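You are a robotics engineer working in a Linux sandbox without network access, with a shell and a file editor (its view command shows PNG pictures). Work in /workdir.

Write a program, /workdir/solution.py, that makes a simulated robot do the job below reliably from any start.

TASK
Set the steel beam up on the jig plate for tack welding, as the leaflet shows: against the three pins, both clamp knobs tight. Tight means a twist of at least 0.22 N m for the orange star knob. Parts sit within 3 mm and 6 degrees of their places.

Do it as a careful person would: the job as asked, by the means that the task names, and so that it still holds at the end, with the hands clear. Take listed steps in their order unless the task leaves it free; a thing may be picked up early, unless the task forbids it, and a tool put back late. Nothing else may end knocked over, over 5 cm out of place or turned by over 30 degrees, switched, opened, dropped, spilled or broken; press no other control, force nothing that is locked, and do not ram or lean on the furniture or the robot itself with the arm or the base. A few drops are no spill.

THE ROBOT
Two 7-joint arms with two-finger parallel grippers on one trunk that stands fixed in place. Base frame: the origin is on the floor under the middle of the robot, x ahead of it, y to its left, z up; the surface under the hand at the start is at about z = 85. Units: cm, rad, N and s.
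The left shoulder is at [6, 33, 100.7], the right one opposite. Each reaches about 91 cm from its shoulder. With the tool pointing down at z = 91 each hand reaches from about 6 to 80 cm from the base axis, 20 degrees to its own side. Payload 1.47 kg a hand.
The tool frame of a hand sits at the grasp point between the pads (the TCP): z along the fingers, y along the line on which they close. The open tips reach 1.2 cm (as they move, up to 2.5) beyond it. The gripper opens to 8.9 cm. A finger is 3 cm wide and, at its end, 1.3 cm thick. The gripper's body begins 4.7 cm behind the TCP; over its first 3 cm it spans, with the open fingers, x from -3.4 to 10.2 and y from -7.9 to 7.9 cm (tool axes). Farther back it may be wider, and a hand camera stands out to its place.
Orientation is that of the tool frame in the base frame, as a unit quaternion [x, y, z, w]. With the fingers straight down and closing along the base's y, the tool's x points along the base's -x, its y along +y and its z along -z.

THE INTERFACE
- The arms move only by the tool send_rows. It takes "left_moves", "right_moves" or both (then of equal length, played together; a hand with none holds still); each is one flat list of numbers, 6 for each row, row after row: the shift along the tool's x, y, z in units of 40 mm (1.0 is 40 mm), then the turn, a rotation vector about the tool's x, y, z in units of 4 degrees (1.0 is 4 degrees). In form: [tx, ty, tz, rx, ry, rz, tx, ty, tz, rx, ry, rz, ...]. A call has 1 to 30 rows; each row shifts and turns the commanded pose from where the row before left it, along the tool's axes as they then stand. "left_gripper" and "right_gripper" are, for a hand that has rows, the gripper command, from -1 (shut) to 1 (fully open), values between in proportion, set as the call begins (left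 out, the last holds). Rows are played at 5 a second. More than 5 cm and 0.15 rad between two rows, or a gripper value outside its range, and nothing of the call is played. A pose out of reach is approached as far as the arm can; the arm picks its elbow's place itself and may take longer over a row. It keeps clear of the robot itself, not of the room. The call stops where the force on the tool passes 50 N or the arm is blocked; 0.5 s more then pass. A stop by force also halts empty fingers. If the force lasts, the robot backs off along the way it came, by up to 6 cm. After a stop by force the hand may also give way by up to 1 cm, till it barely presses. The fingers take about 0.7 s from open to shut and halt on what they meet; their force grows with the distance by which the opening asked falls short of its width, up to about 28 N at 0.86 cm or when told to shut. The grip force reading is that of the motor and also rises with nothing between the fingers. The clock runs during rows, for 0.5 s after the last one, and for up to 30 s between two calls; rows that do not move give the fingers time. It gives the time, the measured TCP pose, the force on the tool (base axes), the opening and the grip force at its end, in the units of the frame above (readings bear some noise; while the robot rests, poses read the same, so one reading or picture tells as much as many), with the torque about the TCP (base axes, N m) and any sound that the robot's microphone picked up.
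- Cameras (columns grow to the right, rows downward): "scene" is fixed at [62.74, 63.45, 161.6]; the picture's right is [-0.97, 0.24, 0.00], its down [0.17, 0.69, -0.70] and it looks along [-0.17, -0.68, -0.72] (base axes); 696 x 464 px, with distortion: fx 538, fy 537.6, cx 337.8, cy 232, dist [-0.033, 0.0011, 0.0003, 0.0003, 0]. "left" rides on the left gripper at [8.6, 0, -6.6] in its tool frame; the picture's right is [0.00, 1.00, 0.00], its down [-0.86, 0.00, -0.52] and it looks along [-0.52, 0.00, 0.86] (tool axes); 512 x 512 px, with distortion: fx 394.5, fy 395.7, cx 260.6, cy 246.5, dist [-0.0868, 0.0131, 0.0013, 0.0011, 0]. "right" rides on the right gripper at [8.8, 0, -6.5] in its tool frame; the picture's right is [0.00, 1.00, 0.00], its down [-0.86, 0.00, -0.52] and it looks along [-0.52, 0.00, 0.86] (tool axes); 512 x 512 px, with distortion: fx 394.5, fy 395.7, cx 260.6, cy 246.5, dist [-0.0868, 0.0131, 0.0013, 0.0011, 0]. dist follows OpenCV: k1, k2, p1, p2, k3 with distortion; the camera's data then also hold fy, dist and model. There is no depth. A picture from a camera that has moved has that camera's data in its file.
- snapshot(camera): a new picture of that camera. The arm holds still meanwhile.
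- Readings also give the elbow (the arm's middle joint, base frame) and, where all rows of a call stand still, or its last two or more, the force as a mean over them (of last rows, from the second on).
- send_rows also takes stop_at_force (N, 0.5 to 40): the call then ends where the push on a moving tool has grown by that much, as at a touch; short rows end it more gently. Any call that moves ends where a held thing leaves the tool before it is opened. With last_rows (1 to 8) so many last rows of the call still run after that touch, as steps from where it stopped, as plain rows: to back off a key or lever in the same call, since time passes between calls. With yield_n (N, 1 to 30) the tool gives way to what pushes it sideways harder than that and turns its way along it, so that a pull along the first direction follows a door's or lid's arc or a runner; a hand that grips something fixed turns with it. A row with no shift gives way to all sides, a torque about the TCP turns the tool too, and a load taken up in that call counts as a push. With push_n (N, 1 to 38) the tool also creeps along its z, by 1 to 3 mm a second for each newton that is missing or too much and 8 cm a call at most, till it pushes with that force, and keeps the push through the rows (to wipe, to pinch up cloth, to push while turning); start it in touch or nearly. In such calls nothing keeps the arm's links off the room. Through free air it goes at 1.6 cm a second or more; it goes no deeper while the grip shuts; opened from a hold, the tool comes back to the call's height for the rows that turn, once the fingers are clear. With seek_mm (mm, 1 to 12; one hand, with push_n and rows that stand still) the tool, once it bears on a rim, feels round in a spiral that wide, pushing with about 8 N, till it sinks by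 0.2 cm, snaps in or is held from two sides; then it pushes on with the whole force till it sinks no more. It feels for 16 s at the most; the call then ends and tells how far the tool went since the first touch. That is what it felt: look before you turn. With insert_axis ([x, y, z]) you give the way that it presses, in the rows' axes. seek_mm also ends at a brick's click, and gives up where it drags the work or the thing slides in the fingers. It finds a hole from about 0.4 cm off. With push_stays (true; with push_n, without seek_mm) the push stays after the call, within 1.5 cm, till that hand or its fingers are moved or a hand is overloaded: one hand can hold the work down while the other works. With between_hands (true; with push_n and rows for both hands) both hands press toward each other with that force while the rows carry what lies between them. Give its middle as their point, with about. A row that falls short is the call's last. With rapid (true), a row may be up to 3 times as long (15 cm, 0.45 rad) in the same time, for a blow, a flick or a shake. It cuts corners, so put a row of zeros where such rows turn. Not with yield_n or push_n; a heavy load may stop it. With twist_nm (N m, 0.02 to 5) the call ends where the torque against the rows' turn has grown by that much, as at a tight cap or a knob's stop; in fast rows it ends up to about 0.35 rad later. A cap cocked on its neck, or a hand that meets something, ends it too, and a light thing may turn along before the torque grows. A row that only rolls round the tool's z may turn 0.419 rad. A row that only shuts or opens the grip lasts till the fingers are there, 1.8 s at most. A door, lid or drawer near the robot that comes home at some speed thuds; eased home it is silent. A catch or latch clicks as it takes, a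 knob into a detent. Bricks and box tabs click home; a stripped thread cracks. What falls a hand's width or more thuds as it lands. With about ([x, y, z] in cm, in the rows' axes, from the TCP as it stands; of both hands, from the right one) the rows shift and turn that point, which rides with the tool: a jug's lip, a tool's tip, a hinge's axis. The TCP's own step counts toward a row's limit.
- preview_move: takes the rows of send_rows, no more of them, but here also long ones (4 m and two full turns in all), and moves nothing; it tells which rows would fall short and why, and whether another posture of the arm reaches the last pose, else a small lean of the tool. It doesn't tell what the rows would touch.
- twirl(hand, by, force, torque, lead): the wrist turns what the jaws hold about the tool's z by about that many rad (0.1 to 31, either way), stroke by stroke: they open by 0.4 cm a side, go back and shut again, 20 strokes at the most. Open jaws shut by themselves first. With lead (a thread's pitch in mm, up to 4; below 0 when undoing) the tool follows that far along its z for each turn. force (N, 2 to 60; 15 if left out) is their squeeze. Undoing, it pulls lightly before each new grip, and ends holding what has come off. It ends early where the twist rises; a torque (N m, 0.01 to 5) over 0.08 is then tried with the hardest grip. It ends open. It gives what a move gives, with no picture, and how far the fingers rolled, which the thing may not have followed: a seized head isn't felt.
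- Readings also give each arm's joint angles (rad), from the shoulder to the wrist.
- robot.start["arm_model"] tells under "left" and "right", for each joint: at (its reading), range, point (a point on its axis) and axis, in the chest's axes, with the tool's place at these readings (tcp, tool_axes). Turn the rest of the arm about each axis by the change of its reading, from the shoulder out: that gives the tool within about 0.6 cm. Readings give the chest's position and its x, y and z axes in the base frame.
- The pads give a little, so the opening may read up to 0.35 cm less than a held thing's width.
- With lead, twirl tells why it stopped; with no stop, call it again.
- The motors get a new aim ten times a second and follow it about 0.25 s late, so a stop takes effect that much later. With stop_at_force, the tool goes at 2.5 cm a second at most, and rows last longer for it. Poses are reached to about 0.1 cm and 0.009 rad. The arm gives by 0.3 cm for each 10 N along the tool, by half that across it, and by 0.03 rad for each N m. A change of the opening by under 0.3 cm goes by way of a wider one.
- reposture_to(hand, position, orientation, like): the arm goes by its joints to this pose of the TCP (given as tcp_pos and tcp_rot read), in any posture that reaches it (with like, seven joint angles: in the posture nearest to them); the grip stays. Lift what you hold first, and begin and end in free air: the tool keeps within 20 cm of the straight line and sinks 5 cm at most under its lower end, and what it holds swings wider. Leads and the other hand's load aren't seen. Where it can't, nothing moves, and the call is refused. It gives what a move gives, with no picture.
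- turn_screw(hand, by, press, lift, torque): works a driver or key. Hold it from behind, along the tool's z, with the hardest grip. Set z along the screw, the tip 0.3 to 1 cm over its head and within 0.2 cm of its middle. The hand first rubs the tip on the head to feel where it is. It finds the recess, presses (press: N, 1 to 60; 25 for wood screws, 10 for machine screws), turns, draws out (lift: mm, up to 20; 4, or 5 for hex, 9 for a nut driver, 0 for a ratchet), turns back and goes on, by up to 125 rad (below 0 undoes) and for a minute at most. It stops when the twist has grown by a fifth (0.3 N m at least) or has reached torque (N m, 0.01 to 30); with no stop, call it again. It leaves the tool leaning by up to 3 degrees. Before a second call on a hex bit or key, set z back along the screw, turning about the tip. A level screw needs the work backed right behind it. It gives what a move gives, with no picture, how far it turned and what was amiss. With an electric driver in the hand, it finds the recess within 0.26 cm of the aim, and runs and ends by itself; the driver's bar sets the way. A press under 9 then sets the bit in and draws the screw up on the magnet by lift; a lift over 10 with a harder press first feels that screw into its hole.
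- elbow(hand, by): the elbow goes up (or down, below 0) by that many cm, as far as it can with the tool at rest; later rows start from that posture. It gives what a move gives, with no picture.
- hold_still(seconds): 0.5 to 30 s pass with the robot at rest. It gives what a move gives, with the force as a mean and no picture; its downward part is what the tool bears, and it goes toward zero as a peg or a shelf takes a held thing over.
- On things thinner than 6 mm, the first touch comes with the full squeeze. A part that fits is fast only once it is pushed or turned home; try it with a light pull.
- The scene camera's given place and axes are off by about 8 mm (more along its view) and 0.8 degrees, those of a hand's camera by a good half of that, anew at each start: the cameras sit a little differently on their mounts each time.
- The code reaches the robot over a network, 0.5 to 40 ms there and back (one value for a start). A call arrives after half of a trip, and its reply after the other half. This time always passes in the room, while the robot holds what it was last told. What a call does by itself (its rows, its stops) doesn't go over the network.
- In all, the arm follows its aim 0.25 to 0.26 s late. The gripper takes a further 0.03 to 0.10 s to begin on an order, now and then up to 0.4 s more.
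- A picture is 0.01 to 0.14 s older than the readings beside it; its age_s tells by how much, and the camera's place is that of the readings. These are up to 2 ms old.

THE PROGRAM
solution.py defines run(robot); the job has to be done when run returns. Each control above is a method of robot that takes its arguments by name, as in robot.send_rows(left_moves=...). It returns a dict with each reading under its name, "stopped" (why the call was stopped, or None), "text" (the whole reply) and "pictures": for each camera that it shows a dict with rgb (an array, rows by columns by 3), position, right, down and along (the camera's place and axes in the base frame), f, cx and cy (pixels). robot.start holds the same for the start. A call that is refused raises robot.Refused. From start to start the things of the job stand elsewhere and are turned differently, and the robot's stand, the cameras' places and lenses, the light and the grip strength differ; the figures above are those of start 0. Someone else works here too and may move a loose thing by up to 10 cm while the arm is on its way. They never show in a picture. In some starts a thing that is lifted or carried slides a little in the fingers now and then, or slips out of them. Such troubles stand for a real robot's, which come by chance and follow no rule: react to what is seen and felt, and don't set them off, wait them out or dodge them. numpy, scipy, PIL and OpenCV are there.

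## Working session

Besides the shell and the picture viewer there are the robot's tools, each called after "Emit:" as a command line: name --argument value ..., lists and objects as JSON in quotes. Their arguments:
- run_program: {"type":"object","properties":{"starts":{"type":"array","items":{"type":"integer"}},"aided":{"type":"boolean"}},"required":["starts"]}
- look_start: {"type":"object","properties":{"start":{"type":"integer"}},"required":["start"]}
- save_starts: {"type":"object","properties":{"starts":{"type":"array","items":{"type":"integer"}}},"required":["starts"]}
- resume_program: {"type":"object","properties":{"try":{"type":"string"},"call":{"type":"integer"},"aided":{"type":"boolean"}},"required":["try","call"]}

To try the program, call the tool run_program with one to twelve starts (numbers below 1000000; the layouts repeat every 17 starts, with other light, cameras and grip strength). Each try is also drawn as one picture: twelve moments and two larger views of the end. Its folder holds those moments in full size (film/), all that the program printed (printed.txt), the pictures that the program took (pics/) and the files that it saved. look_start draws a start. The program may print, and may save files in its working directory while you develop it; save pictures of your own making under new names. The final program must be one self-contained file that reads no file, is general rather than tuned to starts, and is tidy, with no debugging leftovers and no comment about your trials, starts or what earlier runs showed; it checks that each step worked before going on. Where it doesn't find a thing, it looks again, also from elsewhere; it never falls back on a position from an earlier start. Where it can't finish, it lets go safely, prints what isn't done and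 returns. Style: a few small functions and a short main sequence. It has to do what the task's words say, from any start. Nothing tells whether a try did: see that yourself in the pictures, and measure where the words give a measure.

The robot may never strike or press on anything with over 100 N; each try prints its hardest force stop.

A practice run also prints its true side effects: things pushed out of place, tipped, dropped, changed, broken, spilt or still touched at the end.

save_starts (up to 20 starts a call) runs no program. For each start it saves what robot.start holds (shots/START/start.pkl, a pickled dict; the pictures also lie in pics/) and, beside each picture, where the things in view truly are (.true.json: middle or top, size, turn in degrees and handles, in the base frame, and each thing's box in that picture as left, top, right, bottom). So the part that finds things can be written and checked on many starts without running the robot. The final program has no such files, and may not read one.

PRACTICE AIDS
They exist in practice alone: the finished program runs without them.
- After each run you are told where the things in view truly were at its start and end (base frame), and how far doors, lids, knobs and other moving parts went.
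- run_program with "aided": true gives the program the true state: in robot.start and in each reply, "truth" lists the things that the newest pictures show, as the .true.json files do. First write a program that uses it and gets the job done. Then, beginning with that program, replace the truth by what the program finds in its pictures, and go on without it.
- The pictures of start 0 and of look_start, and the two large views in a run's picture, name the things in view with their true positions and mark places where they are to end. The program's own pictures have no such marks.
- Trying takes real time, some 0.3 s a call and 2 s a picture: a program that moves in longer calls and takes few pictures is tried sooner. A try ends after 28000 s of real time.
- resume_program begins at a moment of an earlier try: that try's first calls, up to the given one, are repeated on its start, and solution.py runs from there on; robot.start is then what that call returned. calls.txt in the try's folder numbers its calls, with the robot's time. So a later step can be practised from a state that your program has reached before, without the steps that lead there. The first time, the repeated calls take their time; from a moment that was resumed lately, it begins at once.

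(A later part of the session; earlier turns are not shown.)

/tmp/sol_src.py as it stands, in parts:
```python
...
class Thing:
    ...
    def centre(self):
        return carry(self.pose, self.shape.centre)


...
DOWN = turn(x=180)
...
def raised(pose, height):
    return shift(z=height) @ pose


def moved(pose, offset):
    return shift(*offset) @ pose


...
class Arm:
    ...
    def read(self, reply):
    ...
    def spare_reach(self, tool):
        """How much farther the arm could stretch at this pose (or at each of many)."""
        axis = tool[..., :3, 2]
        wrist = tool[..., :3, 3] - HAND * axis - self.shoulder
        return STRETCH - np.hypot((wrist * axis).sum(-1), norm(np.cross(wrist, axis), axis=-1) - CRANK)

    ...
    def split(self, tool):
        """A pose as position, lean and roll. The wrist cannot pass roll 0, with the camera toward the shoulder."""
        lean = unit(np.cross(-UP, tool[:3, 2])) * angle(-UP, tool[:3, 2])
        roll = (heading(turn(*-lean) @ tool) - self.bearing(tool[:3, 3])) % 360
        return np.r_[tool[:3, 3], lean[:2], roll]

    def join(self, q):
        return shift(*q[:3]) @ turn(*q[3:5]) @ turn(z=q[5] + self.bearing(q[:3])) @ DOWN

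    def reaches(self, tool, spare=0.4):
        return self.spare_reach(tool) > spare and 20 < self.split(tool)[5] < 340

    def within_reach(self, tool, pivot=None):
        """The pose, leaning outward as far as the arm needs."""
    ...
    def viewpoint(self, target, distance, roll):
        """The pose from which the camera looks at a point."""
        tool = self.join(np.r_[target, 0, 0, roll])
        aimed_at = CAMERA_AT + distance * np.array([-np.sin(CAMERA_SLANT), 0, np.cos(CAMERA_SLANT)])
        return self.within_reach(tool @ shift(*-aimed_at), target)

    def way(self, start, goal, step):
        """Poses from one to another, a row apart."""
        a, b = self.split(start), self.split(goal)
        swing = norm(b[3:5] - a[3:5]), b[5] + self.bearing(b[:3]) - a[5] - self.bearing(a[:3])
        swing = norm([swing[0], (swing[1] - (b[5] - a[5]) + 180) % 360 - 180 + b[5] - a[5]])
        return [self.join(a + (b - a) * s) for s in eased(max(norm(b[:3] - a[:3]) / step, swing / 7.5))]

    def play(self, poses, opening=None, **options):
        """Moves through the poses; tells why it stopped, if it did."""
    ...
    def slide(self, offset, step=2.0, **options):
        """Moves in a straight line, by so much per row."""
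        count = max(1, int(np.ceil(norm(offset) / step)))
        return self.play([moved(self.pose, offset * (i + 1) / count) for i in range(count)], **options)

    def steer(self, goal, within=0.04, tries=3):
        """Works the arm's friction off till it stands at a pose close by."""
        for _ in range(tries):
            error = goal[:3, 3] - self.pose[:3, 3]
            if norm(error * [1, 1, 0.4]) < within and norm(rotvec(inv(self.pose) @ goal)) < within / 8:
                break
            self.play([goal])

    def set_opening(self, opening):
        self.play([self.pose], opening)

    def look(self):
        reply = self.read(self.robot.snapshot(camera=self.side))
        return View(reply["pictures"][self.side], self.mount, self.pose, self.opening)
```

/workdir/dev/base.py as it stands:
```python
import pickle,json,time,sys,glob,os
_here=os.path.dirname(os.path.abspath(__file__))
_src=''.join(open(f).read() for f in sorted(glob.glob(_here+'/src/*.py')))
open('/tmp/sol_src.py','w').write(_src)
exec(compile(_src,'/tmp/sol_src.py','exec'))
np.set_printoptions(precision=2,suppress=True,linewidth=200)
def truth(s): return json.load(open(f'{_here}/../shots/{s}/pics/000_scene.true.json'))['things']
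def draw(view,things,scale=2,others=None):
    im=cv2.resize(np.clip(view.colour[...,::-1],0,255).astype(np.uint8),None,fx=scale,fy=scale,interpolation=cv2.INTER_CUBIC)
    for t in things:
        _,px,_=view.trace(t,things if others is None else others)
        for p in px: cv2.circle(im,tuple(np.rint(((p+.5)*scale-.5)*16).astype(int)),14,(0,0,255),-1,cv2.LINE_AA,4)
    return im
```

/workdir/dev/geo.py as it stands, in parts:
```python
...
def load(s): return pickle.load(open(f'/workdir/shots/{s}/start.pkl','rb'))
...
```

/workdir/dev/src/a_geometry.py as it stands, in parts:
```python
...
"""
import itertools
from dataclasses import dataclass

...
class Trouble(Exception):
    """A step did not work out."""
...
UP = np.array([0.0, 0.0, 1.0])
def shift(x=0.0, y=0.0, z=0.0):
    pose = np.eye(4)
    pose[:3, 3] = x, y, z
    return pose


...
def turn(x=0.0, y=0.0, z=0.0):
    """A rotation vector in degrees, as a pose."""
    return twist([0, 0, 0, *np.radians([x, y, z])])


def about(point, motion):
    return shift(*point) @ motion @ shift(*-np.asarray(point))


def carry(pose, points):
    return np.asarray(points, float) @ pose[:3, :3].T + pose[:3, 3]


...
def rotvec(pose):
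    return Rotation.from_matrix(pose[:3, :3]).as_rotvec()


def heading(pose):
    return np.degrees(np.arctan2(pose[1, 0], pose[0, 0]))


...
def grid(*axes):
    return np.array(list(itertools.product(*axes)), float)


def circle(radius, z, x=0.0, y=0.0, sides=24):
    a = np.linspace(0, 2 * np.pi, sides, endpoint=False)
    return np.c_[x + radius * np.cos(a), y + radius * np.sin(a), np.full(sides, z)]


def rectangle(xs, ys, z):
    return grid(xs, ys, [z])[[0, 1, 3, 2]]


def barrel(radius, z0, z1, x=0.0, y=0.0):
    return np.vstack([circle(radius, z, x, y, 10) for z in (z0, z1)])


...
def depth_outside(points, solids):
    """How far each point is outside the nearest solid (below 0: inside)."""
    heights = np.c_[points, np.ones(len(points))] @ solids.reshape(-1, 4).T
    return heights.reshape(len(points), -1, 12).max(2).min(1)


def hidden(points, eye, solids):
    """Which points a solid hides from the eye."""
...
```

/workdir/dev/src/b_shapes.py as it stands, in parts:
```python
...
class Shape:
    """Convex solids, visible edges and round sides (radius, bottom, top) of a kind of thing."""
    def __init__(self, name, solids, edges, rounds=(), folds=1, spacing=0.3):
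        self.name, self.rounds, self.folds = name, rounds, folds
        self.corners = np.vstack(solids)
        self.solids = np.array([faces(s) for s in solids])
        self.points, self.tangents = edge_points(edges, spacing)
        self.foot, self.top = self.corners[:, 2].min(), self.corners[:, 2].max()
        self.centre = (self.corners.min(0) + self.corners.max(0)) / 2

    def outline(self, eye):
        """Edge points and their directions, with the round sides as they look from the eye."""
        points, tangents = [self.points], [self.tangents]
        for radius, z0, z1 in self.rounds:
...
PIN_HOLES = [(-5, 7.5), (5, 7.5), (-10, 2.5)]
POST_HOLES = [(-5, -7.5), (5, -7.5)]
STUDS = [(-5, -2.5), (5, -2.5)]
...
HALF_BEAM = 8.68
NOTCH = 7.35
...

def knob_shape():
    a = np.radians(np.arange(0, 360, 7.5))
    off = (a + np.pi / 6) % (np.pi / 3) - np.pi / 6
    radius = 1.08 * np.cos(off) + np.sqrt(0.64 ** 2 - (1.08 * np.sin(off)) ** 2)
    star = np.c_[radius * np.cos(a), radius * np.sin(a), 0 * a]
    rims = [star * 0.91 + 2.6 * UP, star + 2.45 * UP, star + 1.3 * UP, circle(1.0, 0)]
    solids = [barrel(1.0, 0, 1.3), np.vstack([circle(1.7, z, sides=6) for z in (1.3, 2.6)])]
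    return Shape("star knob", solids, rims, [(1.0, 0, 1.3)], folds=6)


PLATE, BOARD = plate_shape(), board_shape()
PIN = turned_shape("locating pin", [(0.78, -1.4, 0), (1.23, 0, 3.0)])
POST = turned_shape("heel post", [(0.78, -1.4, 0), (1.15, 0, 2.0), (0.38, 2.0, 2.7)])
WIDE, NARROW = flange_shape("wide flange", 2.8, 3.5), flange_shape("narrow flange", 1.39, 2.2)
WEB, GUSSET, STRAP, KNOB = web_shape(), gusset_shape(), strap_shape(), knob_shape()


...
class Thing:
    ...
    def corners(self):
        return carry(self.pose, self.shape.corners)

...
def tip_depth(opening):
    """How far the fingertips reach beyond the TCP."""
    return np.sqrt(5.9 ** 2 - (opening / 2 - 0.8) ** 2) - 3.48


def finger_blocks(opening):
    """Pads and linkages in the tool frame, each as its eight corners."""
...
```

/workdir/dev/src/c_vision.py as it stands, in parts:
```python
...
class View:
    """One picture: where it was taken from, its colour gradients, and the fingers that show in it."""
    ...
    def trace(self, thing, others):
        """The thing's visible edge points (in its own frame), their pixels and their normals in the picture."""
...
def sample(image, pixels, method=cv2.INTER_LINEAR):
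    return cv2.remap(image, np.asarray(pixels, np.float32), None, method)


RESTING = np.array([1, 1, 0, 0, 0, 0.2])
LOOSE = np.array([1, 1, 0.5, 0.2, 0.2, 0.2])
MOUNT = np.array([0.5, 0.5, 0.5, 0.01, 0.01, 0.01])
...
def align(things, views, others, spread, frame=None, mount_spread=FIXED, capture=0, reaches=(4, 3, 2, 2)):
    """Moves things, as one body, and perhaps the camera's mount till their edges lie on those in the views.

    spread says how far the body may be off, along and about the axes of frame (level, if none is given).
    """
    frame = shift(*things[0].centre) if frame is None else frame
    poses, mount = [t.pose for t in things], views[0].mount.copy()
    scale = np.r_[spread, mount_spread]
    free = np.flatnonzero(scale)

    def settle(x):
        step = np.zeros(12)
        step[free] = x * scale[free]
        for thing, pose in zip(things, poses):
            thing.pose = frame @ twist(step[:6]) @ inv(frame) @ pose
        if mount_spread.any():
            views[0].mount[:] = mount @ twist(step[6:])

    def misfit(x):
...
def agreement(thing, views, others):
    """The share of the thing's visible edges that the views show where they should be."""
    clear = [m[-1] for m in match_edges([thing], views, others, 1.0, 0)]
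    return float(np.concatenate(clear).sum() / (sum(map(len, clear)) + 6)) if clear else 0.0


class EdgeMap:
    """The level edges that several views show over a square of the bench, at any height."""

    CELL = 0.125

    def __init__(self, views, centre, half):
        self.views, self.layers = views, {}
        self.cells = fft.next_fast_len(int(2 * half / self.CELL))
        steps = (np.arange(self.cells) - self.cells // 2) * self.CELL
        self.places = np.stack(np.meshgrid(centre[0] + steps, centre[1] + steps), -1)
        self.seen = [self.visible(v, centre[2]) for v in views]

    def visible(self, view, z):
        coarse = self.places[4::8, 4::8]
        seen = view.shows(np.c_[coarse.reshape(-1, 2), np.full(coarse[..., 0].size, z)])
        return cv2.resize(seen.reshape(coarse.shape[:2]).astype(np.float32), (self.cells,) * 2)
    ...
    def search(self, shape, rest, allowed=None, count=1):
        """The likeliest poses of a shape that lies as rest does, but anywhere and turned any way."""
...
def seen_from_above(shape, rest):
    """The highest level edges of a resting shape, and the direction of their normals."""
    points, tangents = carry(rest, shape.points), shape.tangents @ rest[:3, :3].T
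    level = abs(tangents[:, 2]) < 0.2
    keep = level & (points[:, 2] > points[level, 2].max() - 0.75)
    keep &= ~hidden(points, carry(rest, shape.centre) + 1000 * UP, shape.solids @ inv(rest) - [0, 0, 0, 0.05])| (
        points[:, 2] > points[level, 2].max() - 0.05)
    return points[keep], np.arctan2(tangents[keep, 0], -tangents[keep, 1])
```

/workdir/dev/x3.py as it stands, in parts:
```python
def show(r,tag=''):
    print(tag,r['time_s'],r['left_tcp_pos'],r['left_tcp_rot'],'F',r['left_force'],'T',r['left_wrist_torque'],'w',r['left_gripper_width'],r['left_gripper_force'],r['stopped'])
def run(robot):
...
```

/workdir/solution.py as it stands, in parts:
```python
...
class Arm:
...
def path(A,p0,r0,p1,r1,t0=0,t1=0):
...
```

View /workdir/pics/a.png

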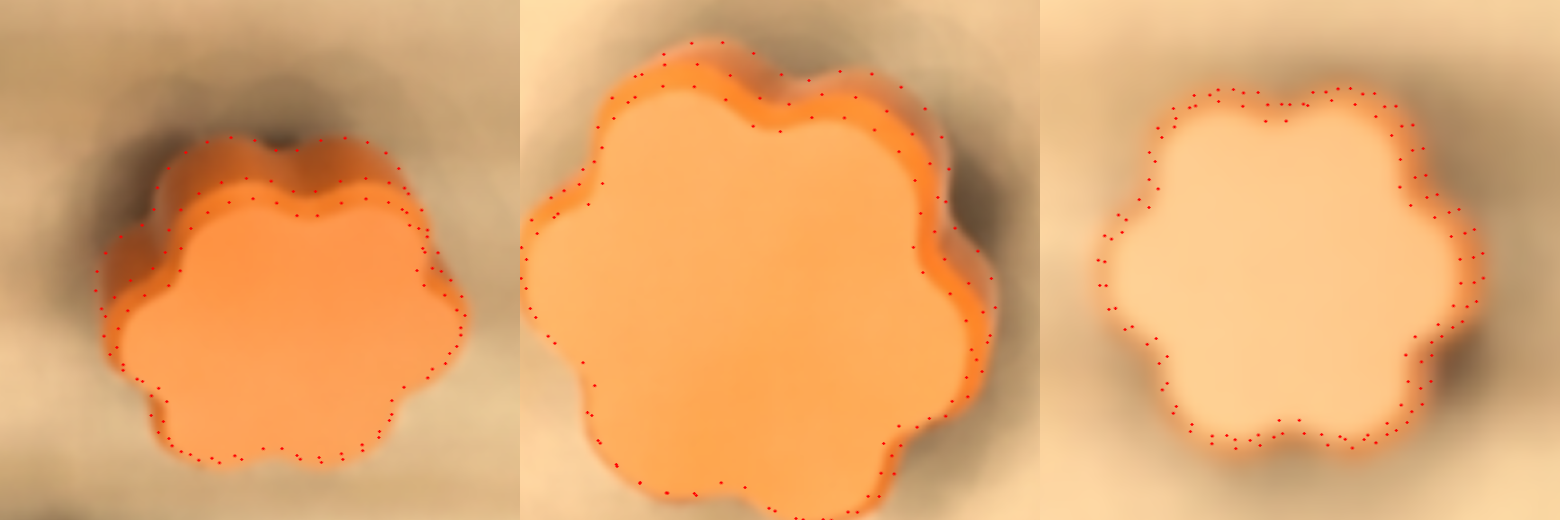

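```bash
cd /workdir/dev; python - <<'E'
import re
p='src/b_shapes.py'; s=open(p).read()
a=s.index('def knob_shape'); b=s.index('PLATE, BOARD =')
s=s[:a]+'''def knob_shape():
    a = np.radians(np.arange(0, 360, 7.5))
    off = (a + np.pi / 6) % (np.pi / 3) - np.pi / 6
    rims = [circle(1.0, 0)]
    for lobe, z in ((0.63, 2.6), (0.73, 2.4), (0.73, 1.55)):
        radius = 1.03 * np.cos(off) + np.sqrt(lobe ** 2 - (1.03 * np.sin(off)) ** 2)
        rims.append(np.c_[radius * np.cos(a), radius * np.sin(a), np.full(len(a), z)])
    solids = [barrel(1.0, 0, 1.55), np.vstack([circle(1.7, z, sides=6) for z in (1.55, 2.6)])]
    return Shape("star knob", solids, rims, [(1.0, 0, 1.55)], folds=6)


def slab_shape(name, corners):
    return Shape(name, [corners], list(map(np.array, itertools.combinations(corners, 2))), spacing=4.0)


'''+s[b:]
s=s.replace('''        self.centre = (self.corners.min(0) + self.corners.max(0)) / 2
''','''        self.centre = (self.corners.min(0) + self.corners.max(0)) / 2
        self.cloud = np.vstack([self.corners, self.points])
        self.radius = norm(self.corners - self.centre, axis=1).max()
        self.symmetries = [turn(z=a) for a in range(0, 360, 360 // (folds or 24))]
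''')
s=s.rstrip('\n')+'''


@functools.cache
def hand_shape(opening):
    """Fingers, palm, camera and wrist in the tool frame."""
    blocks = finger_blocks(opening) + [grid((-3.4, 3.4), (-7.9, 7.9), (-12, -4.7)),
                                       grid((3, 11.3), (-3.5, 3.5), (-11, -4.7)),
                                       grid((-5.6, 5.6), (-5.6, 5.6), (-30, -8))]
    lines = [np.array(pair) for block in blocks for pair in itertools.combinations(block, 2)]
    return Shape("hand", blocks, lines, spacing=1.5)


def gap(things, others):
    """About how far some things are from some others, up to 3 cm (below 0: they overlap)."""
    least = 3.0
    for a, b in itertools.product(things, others):
        if norm(a.centre - b.centre) < a.shape.radius + b.shape.radius + least:
            for one, other in ((a, b), (b, a)):
                points = carry(inv(other.pose) @ one.pose, one.shape.cloud)
                near = (abs(points - other.shape.centre) < np.ptp(other.shape.corners, axis=0) / 2 + least).all(1)
                if near.any():
                    least = min(least, depth_outside(points[near], other.shape.solids).min())
        if least < 0:
            break
    return least


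'''
open(p,'w').write(s)
p='src/a_geometry.py'; s=open(p).read()
s=s.replace('import itertools\n','import functools\nimport itertools\n')
open(p,'w').write(s)
p='src/c_vision.py'; s=open(p).read()
s=s.replace('''    CELL = 0.125

    def __init__(self, views, centre, half):
        self.views, self.layers = views, {}
''','''    def __init__(self, views, centre, half, cell=0.125):
        self.views, self.layers, self.cell = views, {}, cell
''').replace('self.CELL','self.cell')
s=s.replace('''    keep &= ~hidden(points, carry(rest, shape.centre) + 1000 * UP, shape.solids @ inv(rest) - [0, 0, 0, 0.05])| (
        points[:, 2] > points[level, 2].max() - 0.05)
''','''    keep &= ~hidden(points + 0.1 * UP, 1000 * UP, shape.solids @ inv(rest) - [0, 0, 0, 0.05])
''')
s=s.replace('''    scale = np.r_[spread, mount_spread]
''','''    scale = np.r_[spread, mount_spread]
    if len(things) == 1 and not things[0].shape.folds and abs(frame[:3, 2] @ poses[0][:3, 2]) > 0.9:
        scale[5] = 0
''')
open(p,'w').write(s)
E
cat > src/e_bench.py <<'E'
# ---------------------------------------------------------------- what stands where on the bench

THICKNESS = 2.0
HOLDERS = {
    PIN: [shift(x, -11.5) for x in (-13, -7.4, -1.8)],
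    POST: [shift(x, -6) for x in (-13, -7.4)],
    WIDE: [shift(-6, 10.5, 0.9)],
    WEB: [shift(-6, 3.7, -1)],
    NARROW: [shift(-6, -1.2, 0.9)],
    GUSSET: [shift(x, 10, -1.6) for x in (7.5, 12.5)],
    STRAP: [shift(x, -0.5, 1.4) for x in (7.5, 12.5)],
    KNOB: [shift(x, -11.2) for x in (5.4, 12.2)],
}
SURE = 0.55


class Bench:
    """The two arms and all that they know of the things before them."""

    def __init__(self, robot):
        self.robot = robot
        self.left, self.right = Arm(robot, "left"), Arm(robot, "right")
        self.plate = self.board = self.top = self.leaflet = None
        self.parts = []

    @property
    def things(self):
        return [t for t in (self.plate, self.board, *self.parts) if t]

    def obstacles(self, *spared):
        return [t for t in (*self.things, self.top, self.leaflet) if t and t not in spared]

    def fitted(self, *shapes):
        return [p for p in self.parts if p.fitted and p.shape in shapes]

    def room(self, arm, tool, opening, spared=None):
        """The gap that the hand and its load would have at a pose."""
        moving = [Thing(hand_shape(round(opening, 1)), tool)]
        if arm.load:
            moving.append(Thing(arm.load.shape, tool @ arm.hold))
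        return gap(moving, self.obstacles(arm.load, spared))

    def travel(self, arm, goal, opening=None):
        """Takes the hand to a pose: up, across and down, as high as the things in the way ask."""
        start, step = arm.pose, 3.0 if arm.load else 4.5
        width = max(arm.opening, opening or 0)
        for height in range(0, 24, 2):
            level = max(start[2, 3], goal[2, 3]) + height
            over = [raised(p, level - p[2, 3]) if height else p for p in (start, goal)]
            across = [arm.within_reach(p) for p in arm.way(*over, step)]
            if all(self.room(arm, p, width) > 1.2 for p in across):
                break
        else:
            raise Trouble("there is no free way for the hand")
        poses = arm.way(start, over[0], step) + across + arm.way(over[1], goal, step) if height else across
        note('travel', height, len(poses))  #dbg
        stopped = arm.play([arm.within_reach(p) for p in poses], opening)
        if stopped:
            raise Trouble(stopped)

    def view_of(self, target, distance, roll, arm=None):
        arm = arm or self.left
        self.travel(arm, arm.viewpoint(target, distance, roll), None if arm.load else 8.9)
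        return arm.look()

    def score(self, thing, views):
        return agreement(thing, views, self.things)


def start_views(bench):
    pictures = bench.robot.start["pictures"]
    return [View(pictures["scene"])] + [View(pictures[a.side], None, a.pose, a.opening) for a in (bench.left, bench.right)]


def sightings(bench, shape, views, level):
    """Where a big thing seems to be, the likeliest first; then where it seems to be in new views."""
    def spot(view):
        return EdgeMap([view], (60, 5, level), 48, 0.3).search(shape, shift(z=level))[0]

    for _, pose in sorted(map(spot, views), key=lambda found: -found[0]):
        yield pose
    for x, y in ((60, 20), (50, -10), (55, 40)):
        yield spot(bench.view_of(np.array([x, y, level]), 45, 90))[1]


def find_big(bench, shape, views, level, distance, rolls):
    """Finds the plate or the board, and gives it with close views of it from several sides."""
    for pose in sightings(bench, shape, views, level):
        if not 25 < norm(pose[:2, 3] - bench.left.shoulder[:2]) < 85:
            continue
        close = [bench.view_of(pose[:3, 3], distance, rolls[0])]
        thing = Thing(shape, EdgeMap(close, pose[:3, 3], 25, 0.2).search(shape, shift(z=level))[0][1])
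        align([thing], close, [], np.array([1, 1, 0.5, 0.02, 0.02, 0.1]), reaches=(6, 4, 3, 2))
        note('find_big', shape.name, thing.pose[:3, 3], heading(thing.pose), agreement(thing, close, []))  #dbg
        if agreement(thing, close, []) > 0.4:
            thing.pose = shift(*thing.pose[:2, 3], level) @ turn(z=heading(thing.pose))
            return thing, close + [bench.view_of(thing.pose[:3, 3], distance, roll) for roll in rolls[1:]]
    raise Trouble(f"the {shape.name} is not to be seen")


def calibrate(bench, views):
    """Fits the plate's place and the way the camera sits on the hand to views of the plate's rings."""
    for capture in (24, 8, 0, 0):
        align([bench.plate], views, bench.things, RESTING, mount_spread=MOUNT, capture=capture)
    note('calibrate', bench.plate.pose[:3, 3], heading(bench.plate.pose), views[0].mount[:3, 3], 100 * rotvec(views[0].mount), [bench.score(bench.plate, [v]) for v in views])  #dbg


def feel_plate(bench):
    """Touches the plate's face, to know its height."""
    arm = bench.left
    spots = carry(bench.plate.pose, [(0, -5, 0), (0, 0, 0), (0, 5, 0), (-7.5, 5, 0), (7.5, 5, 0)])
    spot = min(spots, key=lambda p: norm(p - arm.shoulder))
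    roll = np.clip(arm.split(arm.pose)[5], 60, 300)
    tool = arm.within_reach(arm.join(np.r_[spot + 5 * UP, 0, 0, roll]))
    bench.travel(arm, raised(tool, 3), 0)
    arm.play(arm.way(arm.pose, raised(tool, -0.5), 2))
    if not arm.slide(-4 * UP, 0.25, stop_at_force=3):
        raise Trouble("the plate is not to be felt")
    tips = grid((-1.5, 1.5), (-1.3, 1.3), [tip_depth(0)])
    note('feel', carry(arm.pose, tips)[:, 2].min(), arm.force, arm.split(arm.pose))  #dbg
    bench.plate.pose[2, 3] = carry(arm.pose, tips)[:, 2].min()
    arm.slide(5 * UP)


def line_beside(board, edges, distances, span):
    """The nearest long straight edge on the bench that runs along the board, as its y in the board's frame."""
    layer = edges.layer(board.pose[2, 3] - THICKNESS) * np.exp(-2j * np.radians(heading(board.pose) + 90))
    places = carry(board.pose, grid(span, distances, [0]))[:, :2].reshape(len(span), -1, 2)
    score = sample(np.ascontiguousarray(layer.real), (places - edges.places[0, 0]) / edges.cell).mean(0)
    note('line', distances[score.argmax()], score.max(), distances[np.argmax(score > 0.6 * score.max())])  #dbg
    return distances[np.argmax(score > 0.6 * score.max())] if score.max() > 0.15 else distances[0]


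def find_scenery(bench, views):
    """The bench's near edge and the leaflet, which leans back behind the board."""
    board = Thing(BOARD, bench.board.pose)
    if board.pose[:3, 1] @ board.centre < 0:
        board.pose = board.pose @ turn(z=180)
    edges = EdgeMap(views, (board.centre + bench.plate.centre) / 2, 45, 0.2)
    beside = np.linspace(0, carry(inv(board.pose), bench.plate.centre)[0], 60)
    near = line_beside(board, edges, -np.arange(17, 35, 0.1), beside)
    far = line_beside(board, edges, np.arange(16, 30, 0.1), beside)
    bench.top = Thing(slab_shape("bench", grid((-70, 70), (near, 60), (-THICKNESS - 4, -THICKNESS))), board.pose)
    card = np.vstack([rectangle((-50, 50), (far + 0.4 * z, far + 20), z - THICKNESS) for z in (0, 28)])
    bench.leaflet = Thing(slab_shape("leaflet", card), board.pose)


def refined(bench, shape, pose, views):
    """A part fitted to the views from a guess, with how well it fits."""
    part = Thing(shape, pose)
    align([part], views, bench.things, RESTING)
    return bench.score(part, views), part


def take_best(bench, found):
    """Adds the best fitting parts, as many of each kind as are missing, if nothing else stands there."""
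    for score, part in sorted(found, key=lambda f: -f[0]):
        if score > SURE and part.shape in missing(bench) and gap([part], bench.parts) > -0.15:
            note('found', part.shape.name, carry(inv(bench.board.pose), part.pose[:3, 3]), heading(inv(bench.board.pose) @ part.pose), score)  #dbg
            bench.parts.append(part)


def missing(bench):
    return [s for s, holders in HOLDERS.items() if sum(p.shape is s for p in bench.parts) < len(holders)]


def find_in_holders(bench, views):
    """Tries the board's holders, with the board either way round."""
    ways = []
    for pose in (bench.board.pose, bench.board.pose @ turn(z=180)):
        found = [refined(bench, s, pose @ holder, views) for s, holders in HOLDERS.items() for holder in holders]
        ways.append((sum(score for score, _ in found), pose, found))
    note('holders', [[round(s, 2) for s, _ in w[2]] for w in ways])  #dbg
    _, bench.board.pose, found = max(ways, key=lambda way: way[0])
    take_best(bench, found)


def find_anywhere(bench, views):
    """Searches the board and the bench for the parts that are still missing."""
    if not missing(bench):
        return
    edges = EdgeMap(views, (bench.board.centre + bench.plate.centre) / 2, 40)
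    level, found = bench.board.pose[2, 3], []
    for shape in missing(bench):
        for z in (level, level - THICKNESS):
            guesses = edges.search(shape, shift(z=z - shape.foot), count=8)
            found += [refined(bench, shape, pose, views) for _, pose in guesses]
    note('anywhere', [(p.shape.name, round(s, 2)) for s, p in sorted(found, key=lambda f: -f[0])[:8]])  #dbg
    take_best(bench, found)


def survey(bench):
    """Finds the plate, the board and the parts."""
    views, level = start_views(bench), 85 + THICKNESS
    bench.right.play(bench.right.way(bench.right.pose, shift(20, -45, 115) @ turn(z=180) @ DOWN, 4.5))
    bench.plate, of_plate = find_big(bench, PLATE, views, level, 27, (90, 180, 270))
    calibrate(bench, of_plate)
    feel_plate(bench)
    calibrate(bench, of_plate)
    bench.board, of_board = find_big(bench, BOARD, views, bench.plate.pose[2, 3], 37, (280, 170, 70))
    align([bench.board], of_board, [], RESTING, capture=6)
    find_scenery(bench, of_plate + of_board + views[:1] * 0)
    find_in_holders(bench, of_board)
    find_anywhere(bench, of_plate + of_board)
    if missing(bench):
        raise Trouble("not to be seen: " + ", ".join(s.name for s in missing(bench)))


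E
cat > src/f_handling.py <<'E'
# ---------------------------------------------------------------- taking and setting parts

@dataclass
class Grip:
    """How a kind of part is held. Each pinch is a cost, a point between the pads and the fingertips' least height."""
    width: float
    yaws: tuple
    pinches: list
    pitches: tuple = (0,)
    entry: float = 0.0  # how far above its seat the part first meets something
    short: float = 0.0  # how far above its seat the fingers must let go
    sways: tuple = (0,)  # how far the part can lean in its holder

    def holds(self):
        """The poses of the tool in the part's frame, each with its cost, the cheapest first."""
        holds = []
        for (cost, *point, low), yaw, pitch in itertools.product(self.pinches, self.yaws, self.pitches):
            a = np.radians(pitch)
            depth = (point[2] - low - 1.55 * abs(np.sin(a))) / np.cos(a) - tip_depth(self.width)
            holds.append((cost + abs(pitch) / 10, shift(*point) @ turn(z=yaw) @ DOWN @ turn(y=pitch) @ shift(z=depth)))
        return sorted(holds, key=lambda hold: hold[0])


PITCHES = (0, 7, 14, 20, 26, 32, -7, -14, -20)
GRIPS = {
    PIN: Grip(2.46, (0,), [(0, 0, 0, 1.8, 0.6)], PITCHES, entry=1.4),
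    POST: Grip(2.3, (0,), [(0, 0, 0, 1.2, 0.3), (1, 0, 0, 1.4, 0.9)], PITCHES, entry=1.4),
    WIDE: Grip(5.6, (0,), [(abs(x), x, 0, 0.3, 0.06) for x in (0, -1.5, 1.5)], entry=0.3),
    WEB: Grip(0.6, (0,), [(abs(x), x, 0, 3.5, 1.8) for x in (0, -1.5, 1.5)], entry=0.5, sways=(0, 5, -5, 9, -9, 12, -12)),
    GUSSET: Grip(0.6, (90,), [(0, 0, 0, 3.9, 3.3)], PITCHES, entry=4.5, short=1.35),
    STRAP: Grip(2.16, (90, -90), [(0, 0, -0.9, 0.5, -0.5)], PITCHES, entry=1.6),
    KNOB: Grip(3.2, (0,), [(0, 0, 0, 2.0, 0.7)], entry=0.6),
    NARROW: Grip(2.78, (0,), [(abs(x), x, 0, 0.3, -0.5) for x in (0, -1.5, 1.5)], (0, 7, -7), entry=0.5),
}
PLAY = 1.2
IN_HAND = np.array([0.3, 0.03, 0.3, 0.003, 0.05, 0.005])


def stances(bench, arm, part, pose, hold, rise):
    """The ways round in which the arm can hold a part at a pose and lift it: cost, roll and the part's pose."""
    found = []
    for symmetry in part.shape.symmetries:
        tool = pose @ symmetry @ hold
        top = moved(tool, rise * pose[:3, 2])
        if arm.reaches(tool) and arm.reaches(top):
            room = min(bench.room(arm, raised(tool, z), GRIPS[part.shape].width + PLAY, part) for z in (0, 2, 5))
            roll = arm.split(tool)[5]
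            cost = 2 * max(0, 0.6 - room) + 0.5 * max(0, 2 - arm.spare_reach(top)) + max(0, abs(roll - 180) - 130) / 30
            if room > 0:
                found.append((cost, roll, pose @ symmetry))
    return found


def plan_grasp(bench, arm, part, seat):
    """The best way to take a part and set it on a seat: the hold, the part's pose as it is taken, and the seat."""
    grip, best, plan = GRIPS[part.shape], np.inf, None
    now = arm.split(arm.pose)[5]
    for (cost, hold), sway in itertools.product(grip.holds(), grip.sways):
        cost += abs(sway) / 4
        if cost < best:
            takes = stances(bench, arm, part, part.pose @ about((0, 0, 0.2), turn(x=sway)), hold, 1.7)
            sets = takes and stances(bench, arm, part, raised(seat, grip.short), hold, grip.entry - grip.short + 0.3)
            for (c1, roll1, taken), (c2, roll2, put) in itertools.product(takes, sets):
                total = cost + c1 + c2 + (abs(roll1 - now) + abs(roll2 - roll1)) / 300
                if total < best:
                    best, plan = total, (hold, taken, raised(put, -grip.short))
    note('plan', part.shape.name, best, plan and (arm.split(plan[1] @ plan[0]), arm.split(plan[2] @ plan[0])))  #dbg
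    return plan


def take(bench, arm, part, hold, taken):
    """Looks at a part from close by, grips it and draws it out of its holder."""
    grip = GRIPS[part.shape]
    grasp = inv(part.pose) @ taken @ hold
    bench.travel(arm, raised(taken @ hold, part.corners[:, 2].max() - taken[2, 3] + 3 - carry(hold, (0, 0, 2.4))[2]), grip.width + PLAY)
    view, before = arm.look(), part.pose
    align([part], [view], bench.things, RESTING, capture=10)
    note('take', part.shape.name, part.pose[:3, 3] - before[:3, 3], bench.score(part, [view]))  #dbg
    show(view, bench.things)  #dbg
    if bench.score(part, [view]) < 0.4:
        raise Trouble(f"the {part.shape.name} is not where it was")
    tool = part.pose @ grasp
    arm.play(arm.way(arm.pose, arm.within_reach(raised(tool, arm.pose[2, 3] - tool[2, 3] - 1.5)), 2))
    if arm.play(arm.way(arm.pose, tool, 0.6), stop_at_force=8):
        raise Trouble(f"the fingers met something beside the {part.shape.name}")
    arm.steer(tool, 0.08, 2)
    off = inv(tool) @ arm.pose
    arm.set_opening(0)
    note('gripped', off[:3, 3], arm.opening, arm.force)  #dbg
    if abs(arm.opening - grip.width + 0.15) > 0.35:
        raise Trouble(f"the fingers did not close on the {part.shape.name}")
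    arm.load, arm.hold = part, shift(-off[0, 3], 0, -off[2, 3]) @ inv(hold)
    if arm.slide(2 * taken[:3, 2], 0.5, stop_at_force=25):
        raise Trouble(f"the {part.shape.name} does not come free")


def follow_jig(bench, view):
    """Corrects the places of the plate and of the beam on it from a new view."""
    for group in ([bench.plate] + bench.fitted(PIN, POST, STRAP, KNOB), bench.fitted(WIDE, WEB, GUSSET)):
        if group:
            before = group[0].pose
            align(group, [view], bench.things, RESTING * 0.1)
            note('follow', group[0].shape.name, group[0].pose[:3, 3] - before[:3, 3], heading(inv(before) @ group[0].pose), bench.score(group[0], [view]))  #dbg


def check_load(bench, arm, view):
    """Measures how the part sits in the fingers."""
    part, before = arm.load, arm.hold
    align([part], [view], bench.things, IN_HAND, frame=arm.pose @ shift(z=1.5), capture=6)
    arm.hold = inv(arm.pose) @ part.pose
    note('load', arm.hold[:3, 3] - before[:3, 3], np.degrees(rotvec(arm.hold @ inv(before))), bench.score(part, [view]))  #dbg
    show(view, bench.things)  #dbg


def bring(bench, arm, support, place):
    """Carries the load over its place on a support, and lines it up just short of going in."""
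    grip = GRIPS[arm.load.shape]
    bench.travel(arm, raised(support.pose @ place, grip.entry + 1.2) @ inv(arm.hold))
    view = arm.look()
    follow_jig(bench, view)
    check_load(bench, arm, view)
    line_up(arm, raised(support.pose @ place, grip.entry + 0.3))


def line_up(arm, pose):
    tool = pose @ inv(arm.hold)
    arm.play(arm.way(arm.pose, tool, 1.0))
    arm.steer(tool)
    note('lined up', arm.load.pose[:3, 3] - pose[:3, 3], np.degrees(rotvec(arm.load.pose @ inv(pose))))  #dbg


def press_in(arm, seat):
    """Lowers the load till it bears on something; tells how far above its seat that is."""
    stopped = arm.slide((seat[2, 3] - arm.load.pose[2, 3] - 0.5) * UP, 0.2, stop_at_force=7)
    note('press', arm.load.pose[:3, 3] - seat[:3, 3], arm.force, bool(stopped))  #dbg
    return arm.load.pose[2, 3] - seat[2, 3]


def insert(arm, seat):
    """Sets the load into its seat, feeling round for the way in if need be."""
    grip = GRIPS[arm.load.shape]
    for _ in range(3):
        if press_in(arm, raised(seat, grip.short + 0.5 * bool(grip.short))) < 0.22:
            return
        arm.play([arm.pose] * 3, push_n=10, seek_mm=4, insert_axis=(-arm.pose[2, :3]).tolist())
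        note('seek', arm.load.pose[:3, 3] - seat[:3, 3], arm.force)  #dbg
    raise Trouble(f"the {arm.load.shape.name} does not go in")


def let_go(bench, arm):
    """Opens the fingers and lifts them off the part."""
    part, arm.load = arm.load, None
    arm.set_opening(GRIPS[part.shape].width + PLAY)
    rise = part.corners[:, 2].max() + 1.5 - carry(arm.pose, (0, 0, 2.4))[2] + 1.55 * abs(arm.pose[2, 0])
    arm.play([arm.within_reach(p) for p in arm.way(arm.pose, raised(arm.pose, rise), 1.5)])


def confirm(bench, arm, part, support, place):
    """Checks in a new picture that a part sits in its place."""
    view = arm.look()
    part.pose = support.pose @ place
    align([part], [view], bench.things, LOOSE * 0.2)
    off = inv(support.pose @ place) @ part.pose
    note('confirm', part.shape.name, off[:3, 3], np.degrees(rotvec(off)), bench.score(part, [view]))  #dbg
    show(view, bench.things)  #dbg
    part.pose, part.fitted = support.pose @ place, True


E
cat > src/g_job.py <<'E'
# ---------------------------------------------------------------- the job

BEAM = shift(-10 + 1.23 + HALF_BEAM, 7.5 - 1.23 - 2.8)
STEPS = ([(PIN, PLATE, shift(*at)) for at in PIN_HOLES]
         + [(WIDE, PLATE, BEAM), (WEB, WIDE, shift(z=0.6))]
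         + [(GUSSET, WEB, shift(x)) for x in (-NOTCH, NOTCH)]
         + [(POST, PLATE, shift(*at)) for at in POST_HOLES]
         + [(STRAP, PLATE, shift(*at, 2.0)) for at in STUDS]
         + [(KNOB, PLATE, shift(*at, 3.0)) for at in STUDS]
         + [(NARROW, WEB, shift(z=4.5))])


def slide_to_pins(bench, arm):
    """Slides the held flange against the two side pins and then against the end pin."""
    for direction in ((0, 1, 0), (-1, 0, 0)):
        stopped = arm.slide(bench.plate.pose[:3, :3] @ direction * 0.9, 0.1, stop_at_force=5)
        note('slide', (inv(bench.plate.pose) @ arm.load.pose)[:3, 3], arm.force, bool(stopped))  #dbg


def tighten(bench, arm):
    """Runs the held knob down its stud till it is tight."""
    for _ in range(4):
        reply = arm.read(bench.robot.twirl(hand=arm.side, by=31, force=25, torque=0.35, lead=1.25))
        note('twirl', reply['text'][:reply['text'].find('left_tcp')], reply['text'][reply['text'].find('left_elbow'):reply['text'].find('right_tcp')], reply['text'][-300:], reply['stopped'], arm.pose[:3, 3])  #dbg
        if reply["stopped"]:
            break


def fit(bench, shape, support_shape, place):
    arm = bench.left
    support = bench.plate if support_shape is PLATE else bench.fitted(support_shape)[0]
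    loose = [p for p in bench.parts if p.shape is shape and not p.fitted]
    part = min(loose, key=lambda p: norm(p.centre - arm.shoulder))
    plan = plan_grasp(bench, arm, part, support.pose @ place)
    if not plan:
        raise Trouble(f"the {shape.name} is out of reach")
    hold, taken, seat = plan
    place = inv(support.pose) @ seat
    take(bench, arm, part, hold, taken)
    if shape is WIDE:
        bring(bench, arm, support, shift(0.4, -0.4) @ place)
        press_in(arm, support.pose @ place)
        arm.slide(0.1 * UP)
        slide_to_pins(bench, arm)
    elif shape is KNOB:
        bring(bench, arm, support, place)
        press_in(arm, support.pose @ place)
        tighten(bench, arm)
    else:
        bring(bench, arm, support, place)
        insert(arm, support.pose @ place)
    let_go(bench, arm)
    confirm(bench, arm, part, support, place)


def run(robot):
    bench = Bench(robot)
    survey(bench)
    for step in STEPS:
        fit(bench, *step)
E
cat > devtail.py <<'E'


# ================= development wrapper =================
import pickle, time, traceback, base64, zlib
np.set_printoptions(precision=2, suppress=True, linewidth=200)
LOG = []
class Spy:
    def __init__(s, robot):
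        s._r = robot; s.start = robot.start; s.Refused = robot.Refused; s.calls = 0; s.t = 0
    def __getattr__(s, name):
        f = getattr(s._r, name)
        def g(**k):
            r = f(**k); s.calls += 1; s.t = r.get('time_s', s.t); s.last = r
            side = 'right' if ('right_moves' in k or k.get('hand') == 'right' or k.get('camera') == 'right') else 'left'
            extra = [l for l in r['text'].split('\n') if not l.split(':')[0].startswith(('left_', 'right_', 'time_s', 'chest'))]
            if name != 'preview_move':
                LOG.append('      #%d t%.1f %s n%d %s p%s F%s T%s w%.2f J%s e%.0f %s' % (s.calls, s.t, name, len(k.get(side + '_moves', [])) // 6, {a: b for a, b in k.items() if 'moves' not in a and a != 'camera'}, r[side + '_tcp_pos'], r[side + '_force'], r[side + '_wrist_torque'], r[side + '_gripper_width'], np.round(r[side + '_joint angles'], 1).tolist(), r[side + '_elbow'][2], '' if name == 'snapshot' else ' | '.join(extra)))
            return r
        return g
SPY = None
def _fmt(x):
    if isinstance(x, (float, np.floating)): return '%.2f' % x
    if isinstance(x, (list, tuple)): return '(' + ' '.join(map(_fmt, x)) + ')'
    return str(x)
def note(*a): LOG.append(' '.join(map(_fmt, a)))
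def show(view, things):
    im = cv2.resize(np.clip(view.colour[..., ::-1], 0, 255).astype(np.uint8), None, fx=2, fy=2, interpolation=cv2.INTER_CUBIC)
    for t in things:
        for p in view.trace(t, things)[1]: cv2.circle(im, tuple(np.rint(((p + .5) * 2 - .5) * 16).astype(int)), 14, (0, 0, 255), -1, cv2.LINE_AA, 4)
    cv2.imwrite('o%03d.jpg' % SPY.calls, im)
    pickle.dump(dict(tool=view.tool, mount=view.mount, things=[(t.shape.name, t.pose, t.fitted) for t in things]), open('o%03d.pkl' % SPY.calls, 'wb'))
SHAPES = {s.name: s for s in (PLATE, BOARD, *HOLDERS)}
def save_state(bench, step):
    pack = lambda t: t and (t.shape.name, t.pose, t.fitted, t.shape.corners)
    d = dict(step=step, calls=SPY.calls, mounts=[bench.left.mount, bench.right.mount], parts=[pack(t) for t in bench.parts], **{k: pack(getattr(bench, k)) for k in ('plate', 'board', 'top', 'leaflet')})
    pickle.dump(d, open('state%02d.pkl' % step, 'wb'))
def load_state(bench, d):
    un = lambda t: t and Thing(SHAPES.get(t[0]) or slab_shape(t[0], t[3]), t[1], t[2])
    bench.left.mount[:], bench.right.mount[:] = d['mounts']; bench.parts = [un(t) for t in d['parts']]
    for k in ('plate', 'board', 'top', 'leaflet'): setattr(bench, k, un(d[k]))
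_run, _fit, _survey, _print = run, fit, survey, print
def print(*a): note('PRINT', *a); _print(*a)
def fit(bench, *step):
    i = [k for k, s in enumerate(STEPS) if s[2] is step[2]][0]
    if STATE and i < STATE['step']: return
    if i >= STOP: raise SystemExit
    note('=== step', i, step[0].name, 'call', SPY.calls, 't', SPY.t, 'cpu', time.process_time()); save_state(bench, i)
    return _fit(bench, *step)
def survey(bench):
    if STATE: SPY.calls = STATE['calls']; load_state(bench, STATE)
    else: _survey(bench)
def run(robot):
    global SPY
    SPY = Spy(robot); t0 = time.time()
    if STATE: SPY.start = dict(STATE_START, **robot.start)
    try: _run(SPY)
    except SystemExit: pass
    except Exception: note(traceback.format_exc()); _print(traceback.format_exc()[-400:])
    note('end t', SPY.t, 'calls', SPY.calls, 'real', time.time() - t0, 'cpu', time.process_time()); _print(LOG[-1])
    open('log.txt', 'w').write('\n'.join(LOG) + '\n')
E
cat > build.py <<'E'
"""build.py final | build.py dev [stop=N] [resume=runs/NNN_startS:step]"""
import sys,glob,os,pickle,base64,re
os.chdir(os.path.dirname(os.path.abspath(__file__)))
src='\n\n\n'.join(open(f).read().strip('\n') for f in sorted(glob.glob('src/*.py')))+'\n'
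opt=dict(a.split('=') for a in sys.argv[2:])
if sys.argv[1]=='final':
    src=''.join(l for l in src.splitlines(True) if not l.rstrip().endswith('#dbg'))
else:
    src+=open('devtail.py').read()+'STOP = %s\nSTATE = None\n'%opt.get('stop',99)
    if 'resume' in opt:
        run,step=opt['resume'].split(':'); run=glob.glob('../runs/'+run+'*')[0]; raw=open(f'{run}/state{int(step):02d}.pkl','rb').read()
        st=pickle.load(open('../shots/0/start.pkl','rb')); st={k:st[k] for k in ('chest position','arm_model')}
        src+='STATE = pickle.loads(base64.b64decode(%r))\nSTATE_START = %r\n'%(base64.b64encode(raw),st); print(run,'call',pickle.loads(raw)['calls'])
    if 'extra' in opt: src+=open(opt['extra']).read()
compile(src,'solution.py','exec'); open('../solution.py','w').write(src); print(len(src.splitlines()),'lines')
E
python - <<'E'
p='/workdir/dev/base.py'; s=open(p).read()
s=s.replace("_src=''.join(","_src='\\n'.join(").replace("np.set_printoptions","def note(*a): print(*a)\ndef show(*a): pass\nnp.set_printoptions")
open(p,'w').write(s)
E
python build.py dev stop=5
cat > t7.py <<'E'
from base import *
for s in range(17):
    d=pickle.load(open(f'../shots/{s}/start.pkl','rb'))
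    class R: start=d
    b=Bench(R); vs=start_views(b); t0=time.time(); out=[]
    for sh,n in ((PLATE,'jig plate'),(BOARD,'jig parts board')):
        tr=[x for x in truth(s) if x['name']==n][0]
        for v in vs:
            sc,T=EdgeMap([v], (60, 5, 87), 48, 0.3).search(sh, shift(z=87))[0]
            out.append('%.2f d=%4.1f a=%3.0f'%(sc,norm(T[:2,3]-tr['centre'][:2]),(heading(T)-tr['yaw']+90)%(360/sh.folds)-90))
    print(s,' | '.join(out),'%.1fs'%(time.time()-t0))
E
python t7.py
```

```text
1139 lines
0 0.63 d= 3.1 a=  0 | 0.65 d= 0.7 a=  0 | 0.12 d=26.5 a= 18 | 0.48 d= 2.2 a=-90 | 0.36 d=31.1 a=-90 | 0.33 d= 1.3 a=  0 4.8s
1 0.71 d= 2.1 a= -1 | 0.57 d= 1.1 a=  0 | 0.16 d=28.1 a=209 | 0.66 d= 2.5 a= -2 | 0.32 d= 6.2 a=  0 | 0.49 d= 0.4 a=  0 5.1s
2 0.71 d= 1.6 a=  0 | 0.56 d= 0.8 a=  0 | 0.16 d= 1.0 a=  0 | 0.60 d= 1.9 a=  0 | 0.30 d=30.3 a=-90 | 0.43 d= 0.3 a=  0 5.7s
3 0.69 d= 0.8 a= -1 | 0.61 d= 0.8 a= -1 | 0.14 d=41.5 a=-90 | 0.64 d= 1.2 a=  0 | 0.35 d= 5.7 a=  0 | 0.35 d= 0.1 a=  0 5.7s
4 0.69 d= 1.2 a=  0 | 0.52 d= 0.8 a=  0 | 0.13 d=26.0 a= 88 | 0.55 d= 0.8 a=  0 | 0.24 d= 6.9 a=  0 | 0.49 d= 0.5 a=  0 5.5s
5 0.69 d= 0.9 a=  0 | 0.65 d= 0.1 a= -1 | 0.17 d=40.5 a= 90 | 0.47 d= 1.6 a=  2 | 0.33 d= 0.1 a=  0 | 0.36 d= 0.3 a=  0 4.6s
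6 0.70 d= 0.5 a= -0 | 0.68 d= 0.4 a= -0 | 0.25 d= 1.0 a=  1 | 0.65 d= 0.7 a=  0 | 0.25 d=32.5 a=  0 | 0.59 d= 0.6 a=  0 6.2s
7 0.66 d= 1.7 a=  0 | 0.58 d= 0.5 a=  0 | 0.18 d=26.3 a=-84 | 0.48 d= 2.1 a=  0 | 0.31 d=35.6 a= -6 | 0.48 d= 0.7 a=  0 6.1s
8 0.63 d= 1.4 a=  0 | 0.68 d= 0.8 a=  0 | 0.21 d= 3.1 a=-90 | 0.61 d= 2.5 a=  0 | 0.37 d= 0.6 a=  0 | 0.54 d= 0.3 a= -2 5.8s
9 0.50 d= 2.5 a= -0 | 0.63 d= 0.5 a=  1 | 0.17 d=28.1 a=241 | 0.54 d= 3.7 a= -2 | 0.26 d= 2.7 a=-90 | 0.56 d= 0.1 a=  0 6.0s
10 0.66 d= 1.3 a= -2 | 0.61 d= 1.3 a=  0 | 0.14 d=13.2 a=164 | 0.64 d= 2.2 a= -2 | 0.36 d= 0.9 a=  0 | 0.38 d= 0.6 a=  0 5.0s
11 0.73 d= 0.9 a=  1 | 0.66 d= 0.4 a= -1 | 0.16 d=28.1 a=  1 | 0.56 d= 1.5 a=  2 | 0.29 d=38.0 a= 88 | 0.30 d= 0.4 a=  0 4.7s
12 0.63 d= 1.1 a=  0 | 0.46 d= 0.4 a=  0 | 0.13 d=43.9 a=182 | 0.49 d= 2.4 a=-90 | 0.32 d=30.7 a=-90 | 0.46 d= 0.4 a=  0 4.7s
13 0.69 d= 0.8 a=  0 | 0.62 d= 0.7 a=  2 | 0.12 d=47.6 a=240 | 0.64 d= 0.7 a= -2 | 0.36 d= 0.9 a=  0 | 0.32 d= 0.7 a=  0 5.7s
14 0.65 d= 2.3 a=  0 | 0.61 d= 1.1 a=  0 | 0.14 d=27.2 a= 90 | 0.47 d=28.9 a=-90 | 0.32 d=30.9 a=-90 | 0.57 d= 0.9 a=  0 5.2s
15 0.71 d= 1.1 a=  0 | 0.57 d= 0.8 a=  0 | 0.16 d=26.7 a= 90 | 0.54 d= 2.1 a=  0 | 0.30 d=30.9 a=-90 | 0.37 d= 0.6 a=  0 5.8s
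16 0.51 d= 0.7 a=  0 | 0.60 d= 0.8 a=  0 | 0.13 d=26.2 a= 88 | 0.52 d= 1.0 a=  0 | 0.24 d=30.9 a=-90 | 0.34 d= 0.6 a= -2 5.7s
```

```bash
cd /workdir/dev; python - <<'E'
p='src/e_bench.py'; s=open(p).read()
a=s.index('def sightings'); b=s.index('def calibrate')
s=s[:a]+'''def spot(bench, shape, view, centre, half):
    """The likeliest pose of the plate or the board in a square of the bench, with its score."""
    def free(places):
        return norm(places - bench.plate.centre[:2], axis=-1) > 24

    edges = EdgeMap([view], centre, half, half / 160)
    return edges.search(shape, shift(z=centre[2]), free if bench.plate and shape is BOARD else None)[0]


def sightings(bench, shape, views, level):
    """Where a big thing seems to be, the likeliest first; then where it seems to be in new views."""
    ahead = (60, 5, level)
    for _, pose in sorted((spot(bench, shape, v, ahead, 48) for v in views), key=lambda found: -found[0]):
        yield pose
    for x, y in ((60, 20), (50, -10), (55, 40)):
        yield spot(bench, shape, bench.view_of(np.array([x, y, level]), 45, 90), ahead, 48)[1]


def find_big(bench, shape, views, level, distance, rolls):
    """Finds the plate or the board, and gives it with close views of it from several sides."""
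    for pose in sightings(bench, shape, views, level):
        if not 25 < norm(pose[:2, 3] - bench.left.shoulder[:2]) < 85:
            continue
        close = [bench.view_of(pose[:3, 3], distance, rolls[0])]
        thing = Thing(shape, spot(bench, shape, close[0], pose[:3, 3], 30)[1])
        align([thing], close, [], np.array([1, 1, 0.5, 0.02, 0.02, 0.1]), reaches=(6, 4, 3, 2))
        note('find_big', shape.name, thing.pose[:3, 3], heading(thing.pose), agreement(thing, close, []))  #dbg
        if agreement(thing, close, []) > 0.45:
            thing.pose = shift(*thing.pose[:2, 3], level) @ turn(z=heading(thing.pose))
            return thing, close + [bench.view_of(thing.pose[:3, 3], distance, roll) for roll in rolls[1:]]
    raise Trouble(f"the {shape.name} is not to be seen")


'''+s[b:]
s=s.replace(" + views[:1] * 0","")
open(p,'w').write(s)
E
python build.py dev stop=5
```

```text
1146 lines
```

Emit:
run_program --starts '[13]'

```text
start 13: the program ran to its end; ended at 17 s after 4 calls; force stops 0; side effects: none; picture: runs/007_start13/film.png
truly, at the start (base frame, cm): jig plate middle [66.5, 31.9, 87.8], turned 132.0 degrees; black locating pin middle [48.8, 22.6, 87.8], turned -135.0 degrees; black locating pin middle [44.8, 18.7, 87.8], turned -135.0 degrees; black locating pin middle [40.9, 14.7, 87.8], turned -135.0 degrees; wide flange middle [59.4, 2.1, 88.2], turned -135.0 degrees; notched web middle [54.6, 6.9, 88.2], turned -135.0 degrees; blued gusset middle [49.5, -7.1, 87.6], turned -45.0 degrees; blued gusset middle [46.0, -10.6, 87.6], turned -45.0 degrees; narrow flange middle [51.1, 10.4, 88.2], turned -135.0 degrees; silver heel post middle [69.6, 11.9, 87.1], turned -85.0 degrees; gold clamp strap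 middle [41.4, 1.0, 88.2], turned -135.0 degrees; silver heel post middle [64.1, 14.4, 87.1], turned 147.0 degrees; gold clamp strap middle [37.9, -2.5, 88.2], turned -135.0 degrees; orange star knob middle [35.9, 9.3, 88.3], turned -135.0 degrees; orange star knob middle [31.1, 4.5, 88.3], turned -135.0 degrees; jig parts board middle [47.7, 5.3, 86.7], turned -135.0 degrees
truly, at the end (base frame, cm): jig plate middle [66.5, 31.9, 87.8], turned 132.0 degrees; black locating pin middle [48.8, 22.6, 87.8], turned -135.0 degrees; black locating pin middle [44.8, 18.7, 87.8], turned -135.0 degrees; black locating pin middle [40.9, 14.7, 87.8], turned -135.0 degrees; wide flange middle [59.4, 2.1, 88.2], turned -135.0 degrees; notched web middle [54.6, 6.9, 88.2], turned -135.0 degrees; blued gusset middle [49.5, -7.1, 87.6], turned -45.0 degrees; blued gusset middle [46.0, -10.6, 87.6], turned -45.0 degrees; narrow flange middle [51.1, 10.4, 88.2], turned -135.0 degrees; silver heel post middle [69.6, 11.9, 87.1], turned -85.0 degrees; gold clamp strap middle [41.4, 1.0, 88.2], turned -135.0 degrees; silver heel post middle [64.1, 14.4, 87.1], turned 147.0 degrees; gold clamp strap middle [37.9, -2.5, 88.2], turned -135.0 degrees; orange star knob middle [35.9, 9.3, 88.3], turned -135.0 degrees; orange star knob middle [31.1, 4.5, 88.3], turned -135.0 degrees; jig leaflet middle [79.2, -1.4, 98.3], turned -135.0 degrees
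 r[side + '_gripper_width'], np.round(r[side + '_joint angles'], 1).tolist(), r[side + '_elbow'][2], '' if name == 'snapshot' else ' | '.join(extra)))
                                                                                                                                                                                                           ~^^^^^^^^^^^^^^^^^^^
KeyError: 'left_tcp_pos'

end t 17.40 calls 4 real 34.12 cpu 3.94
```

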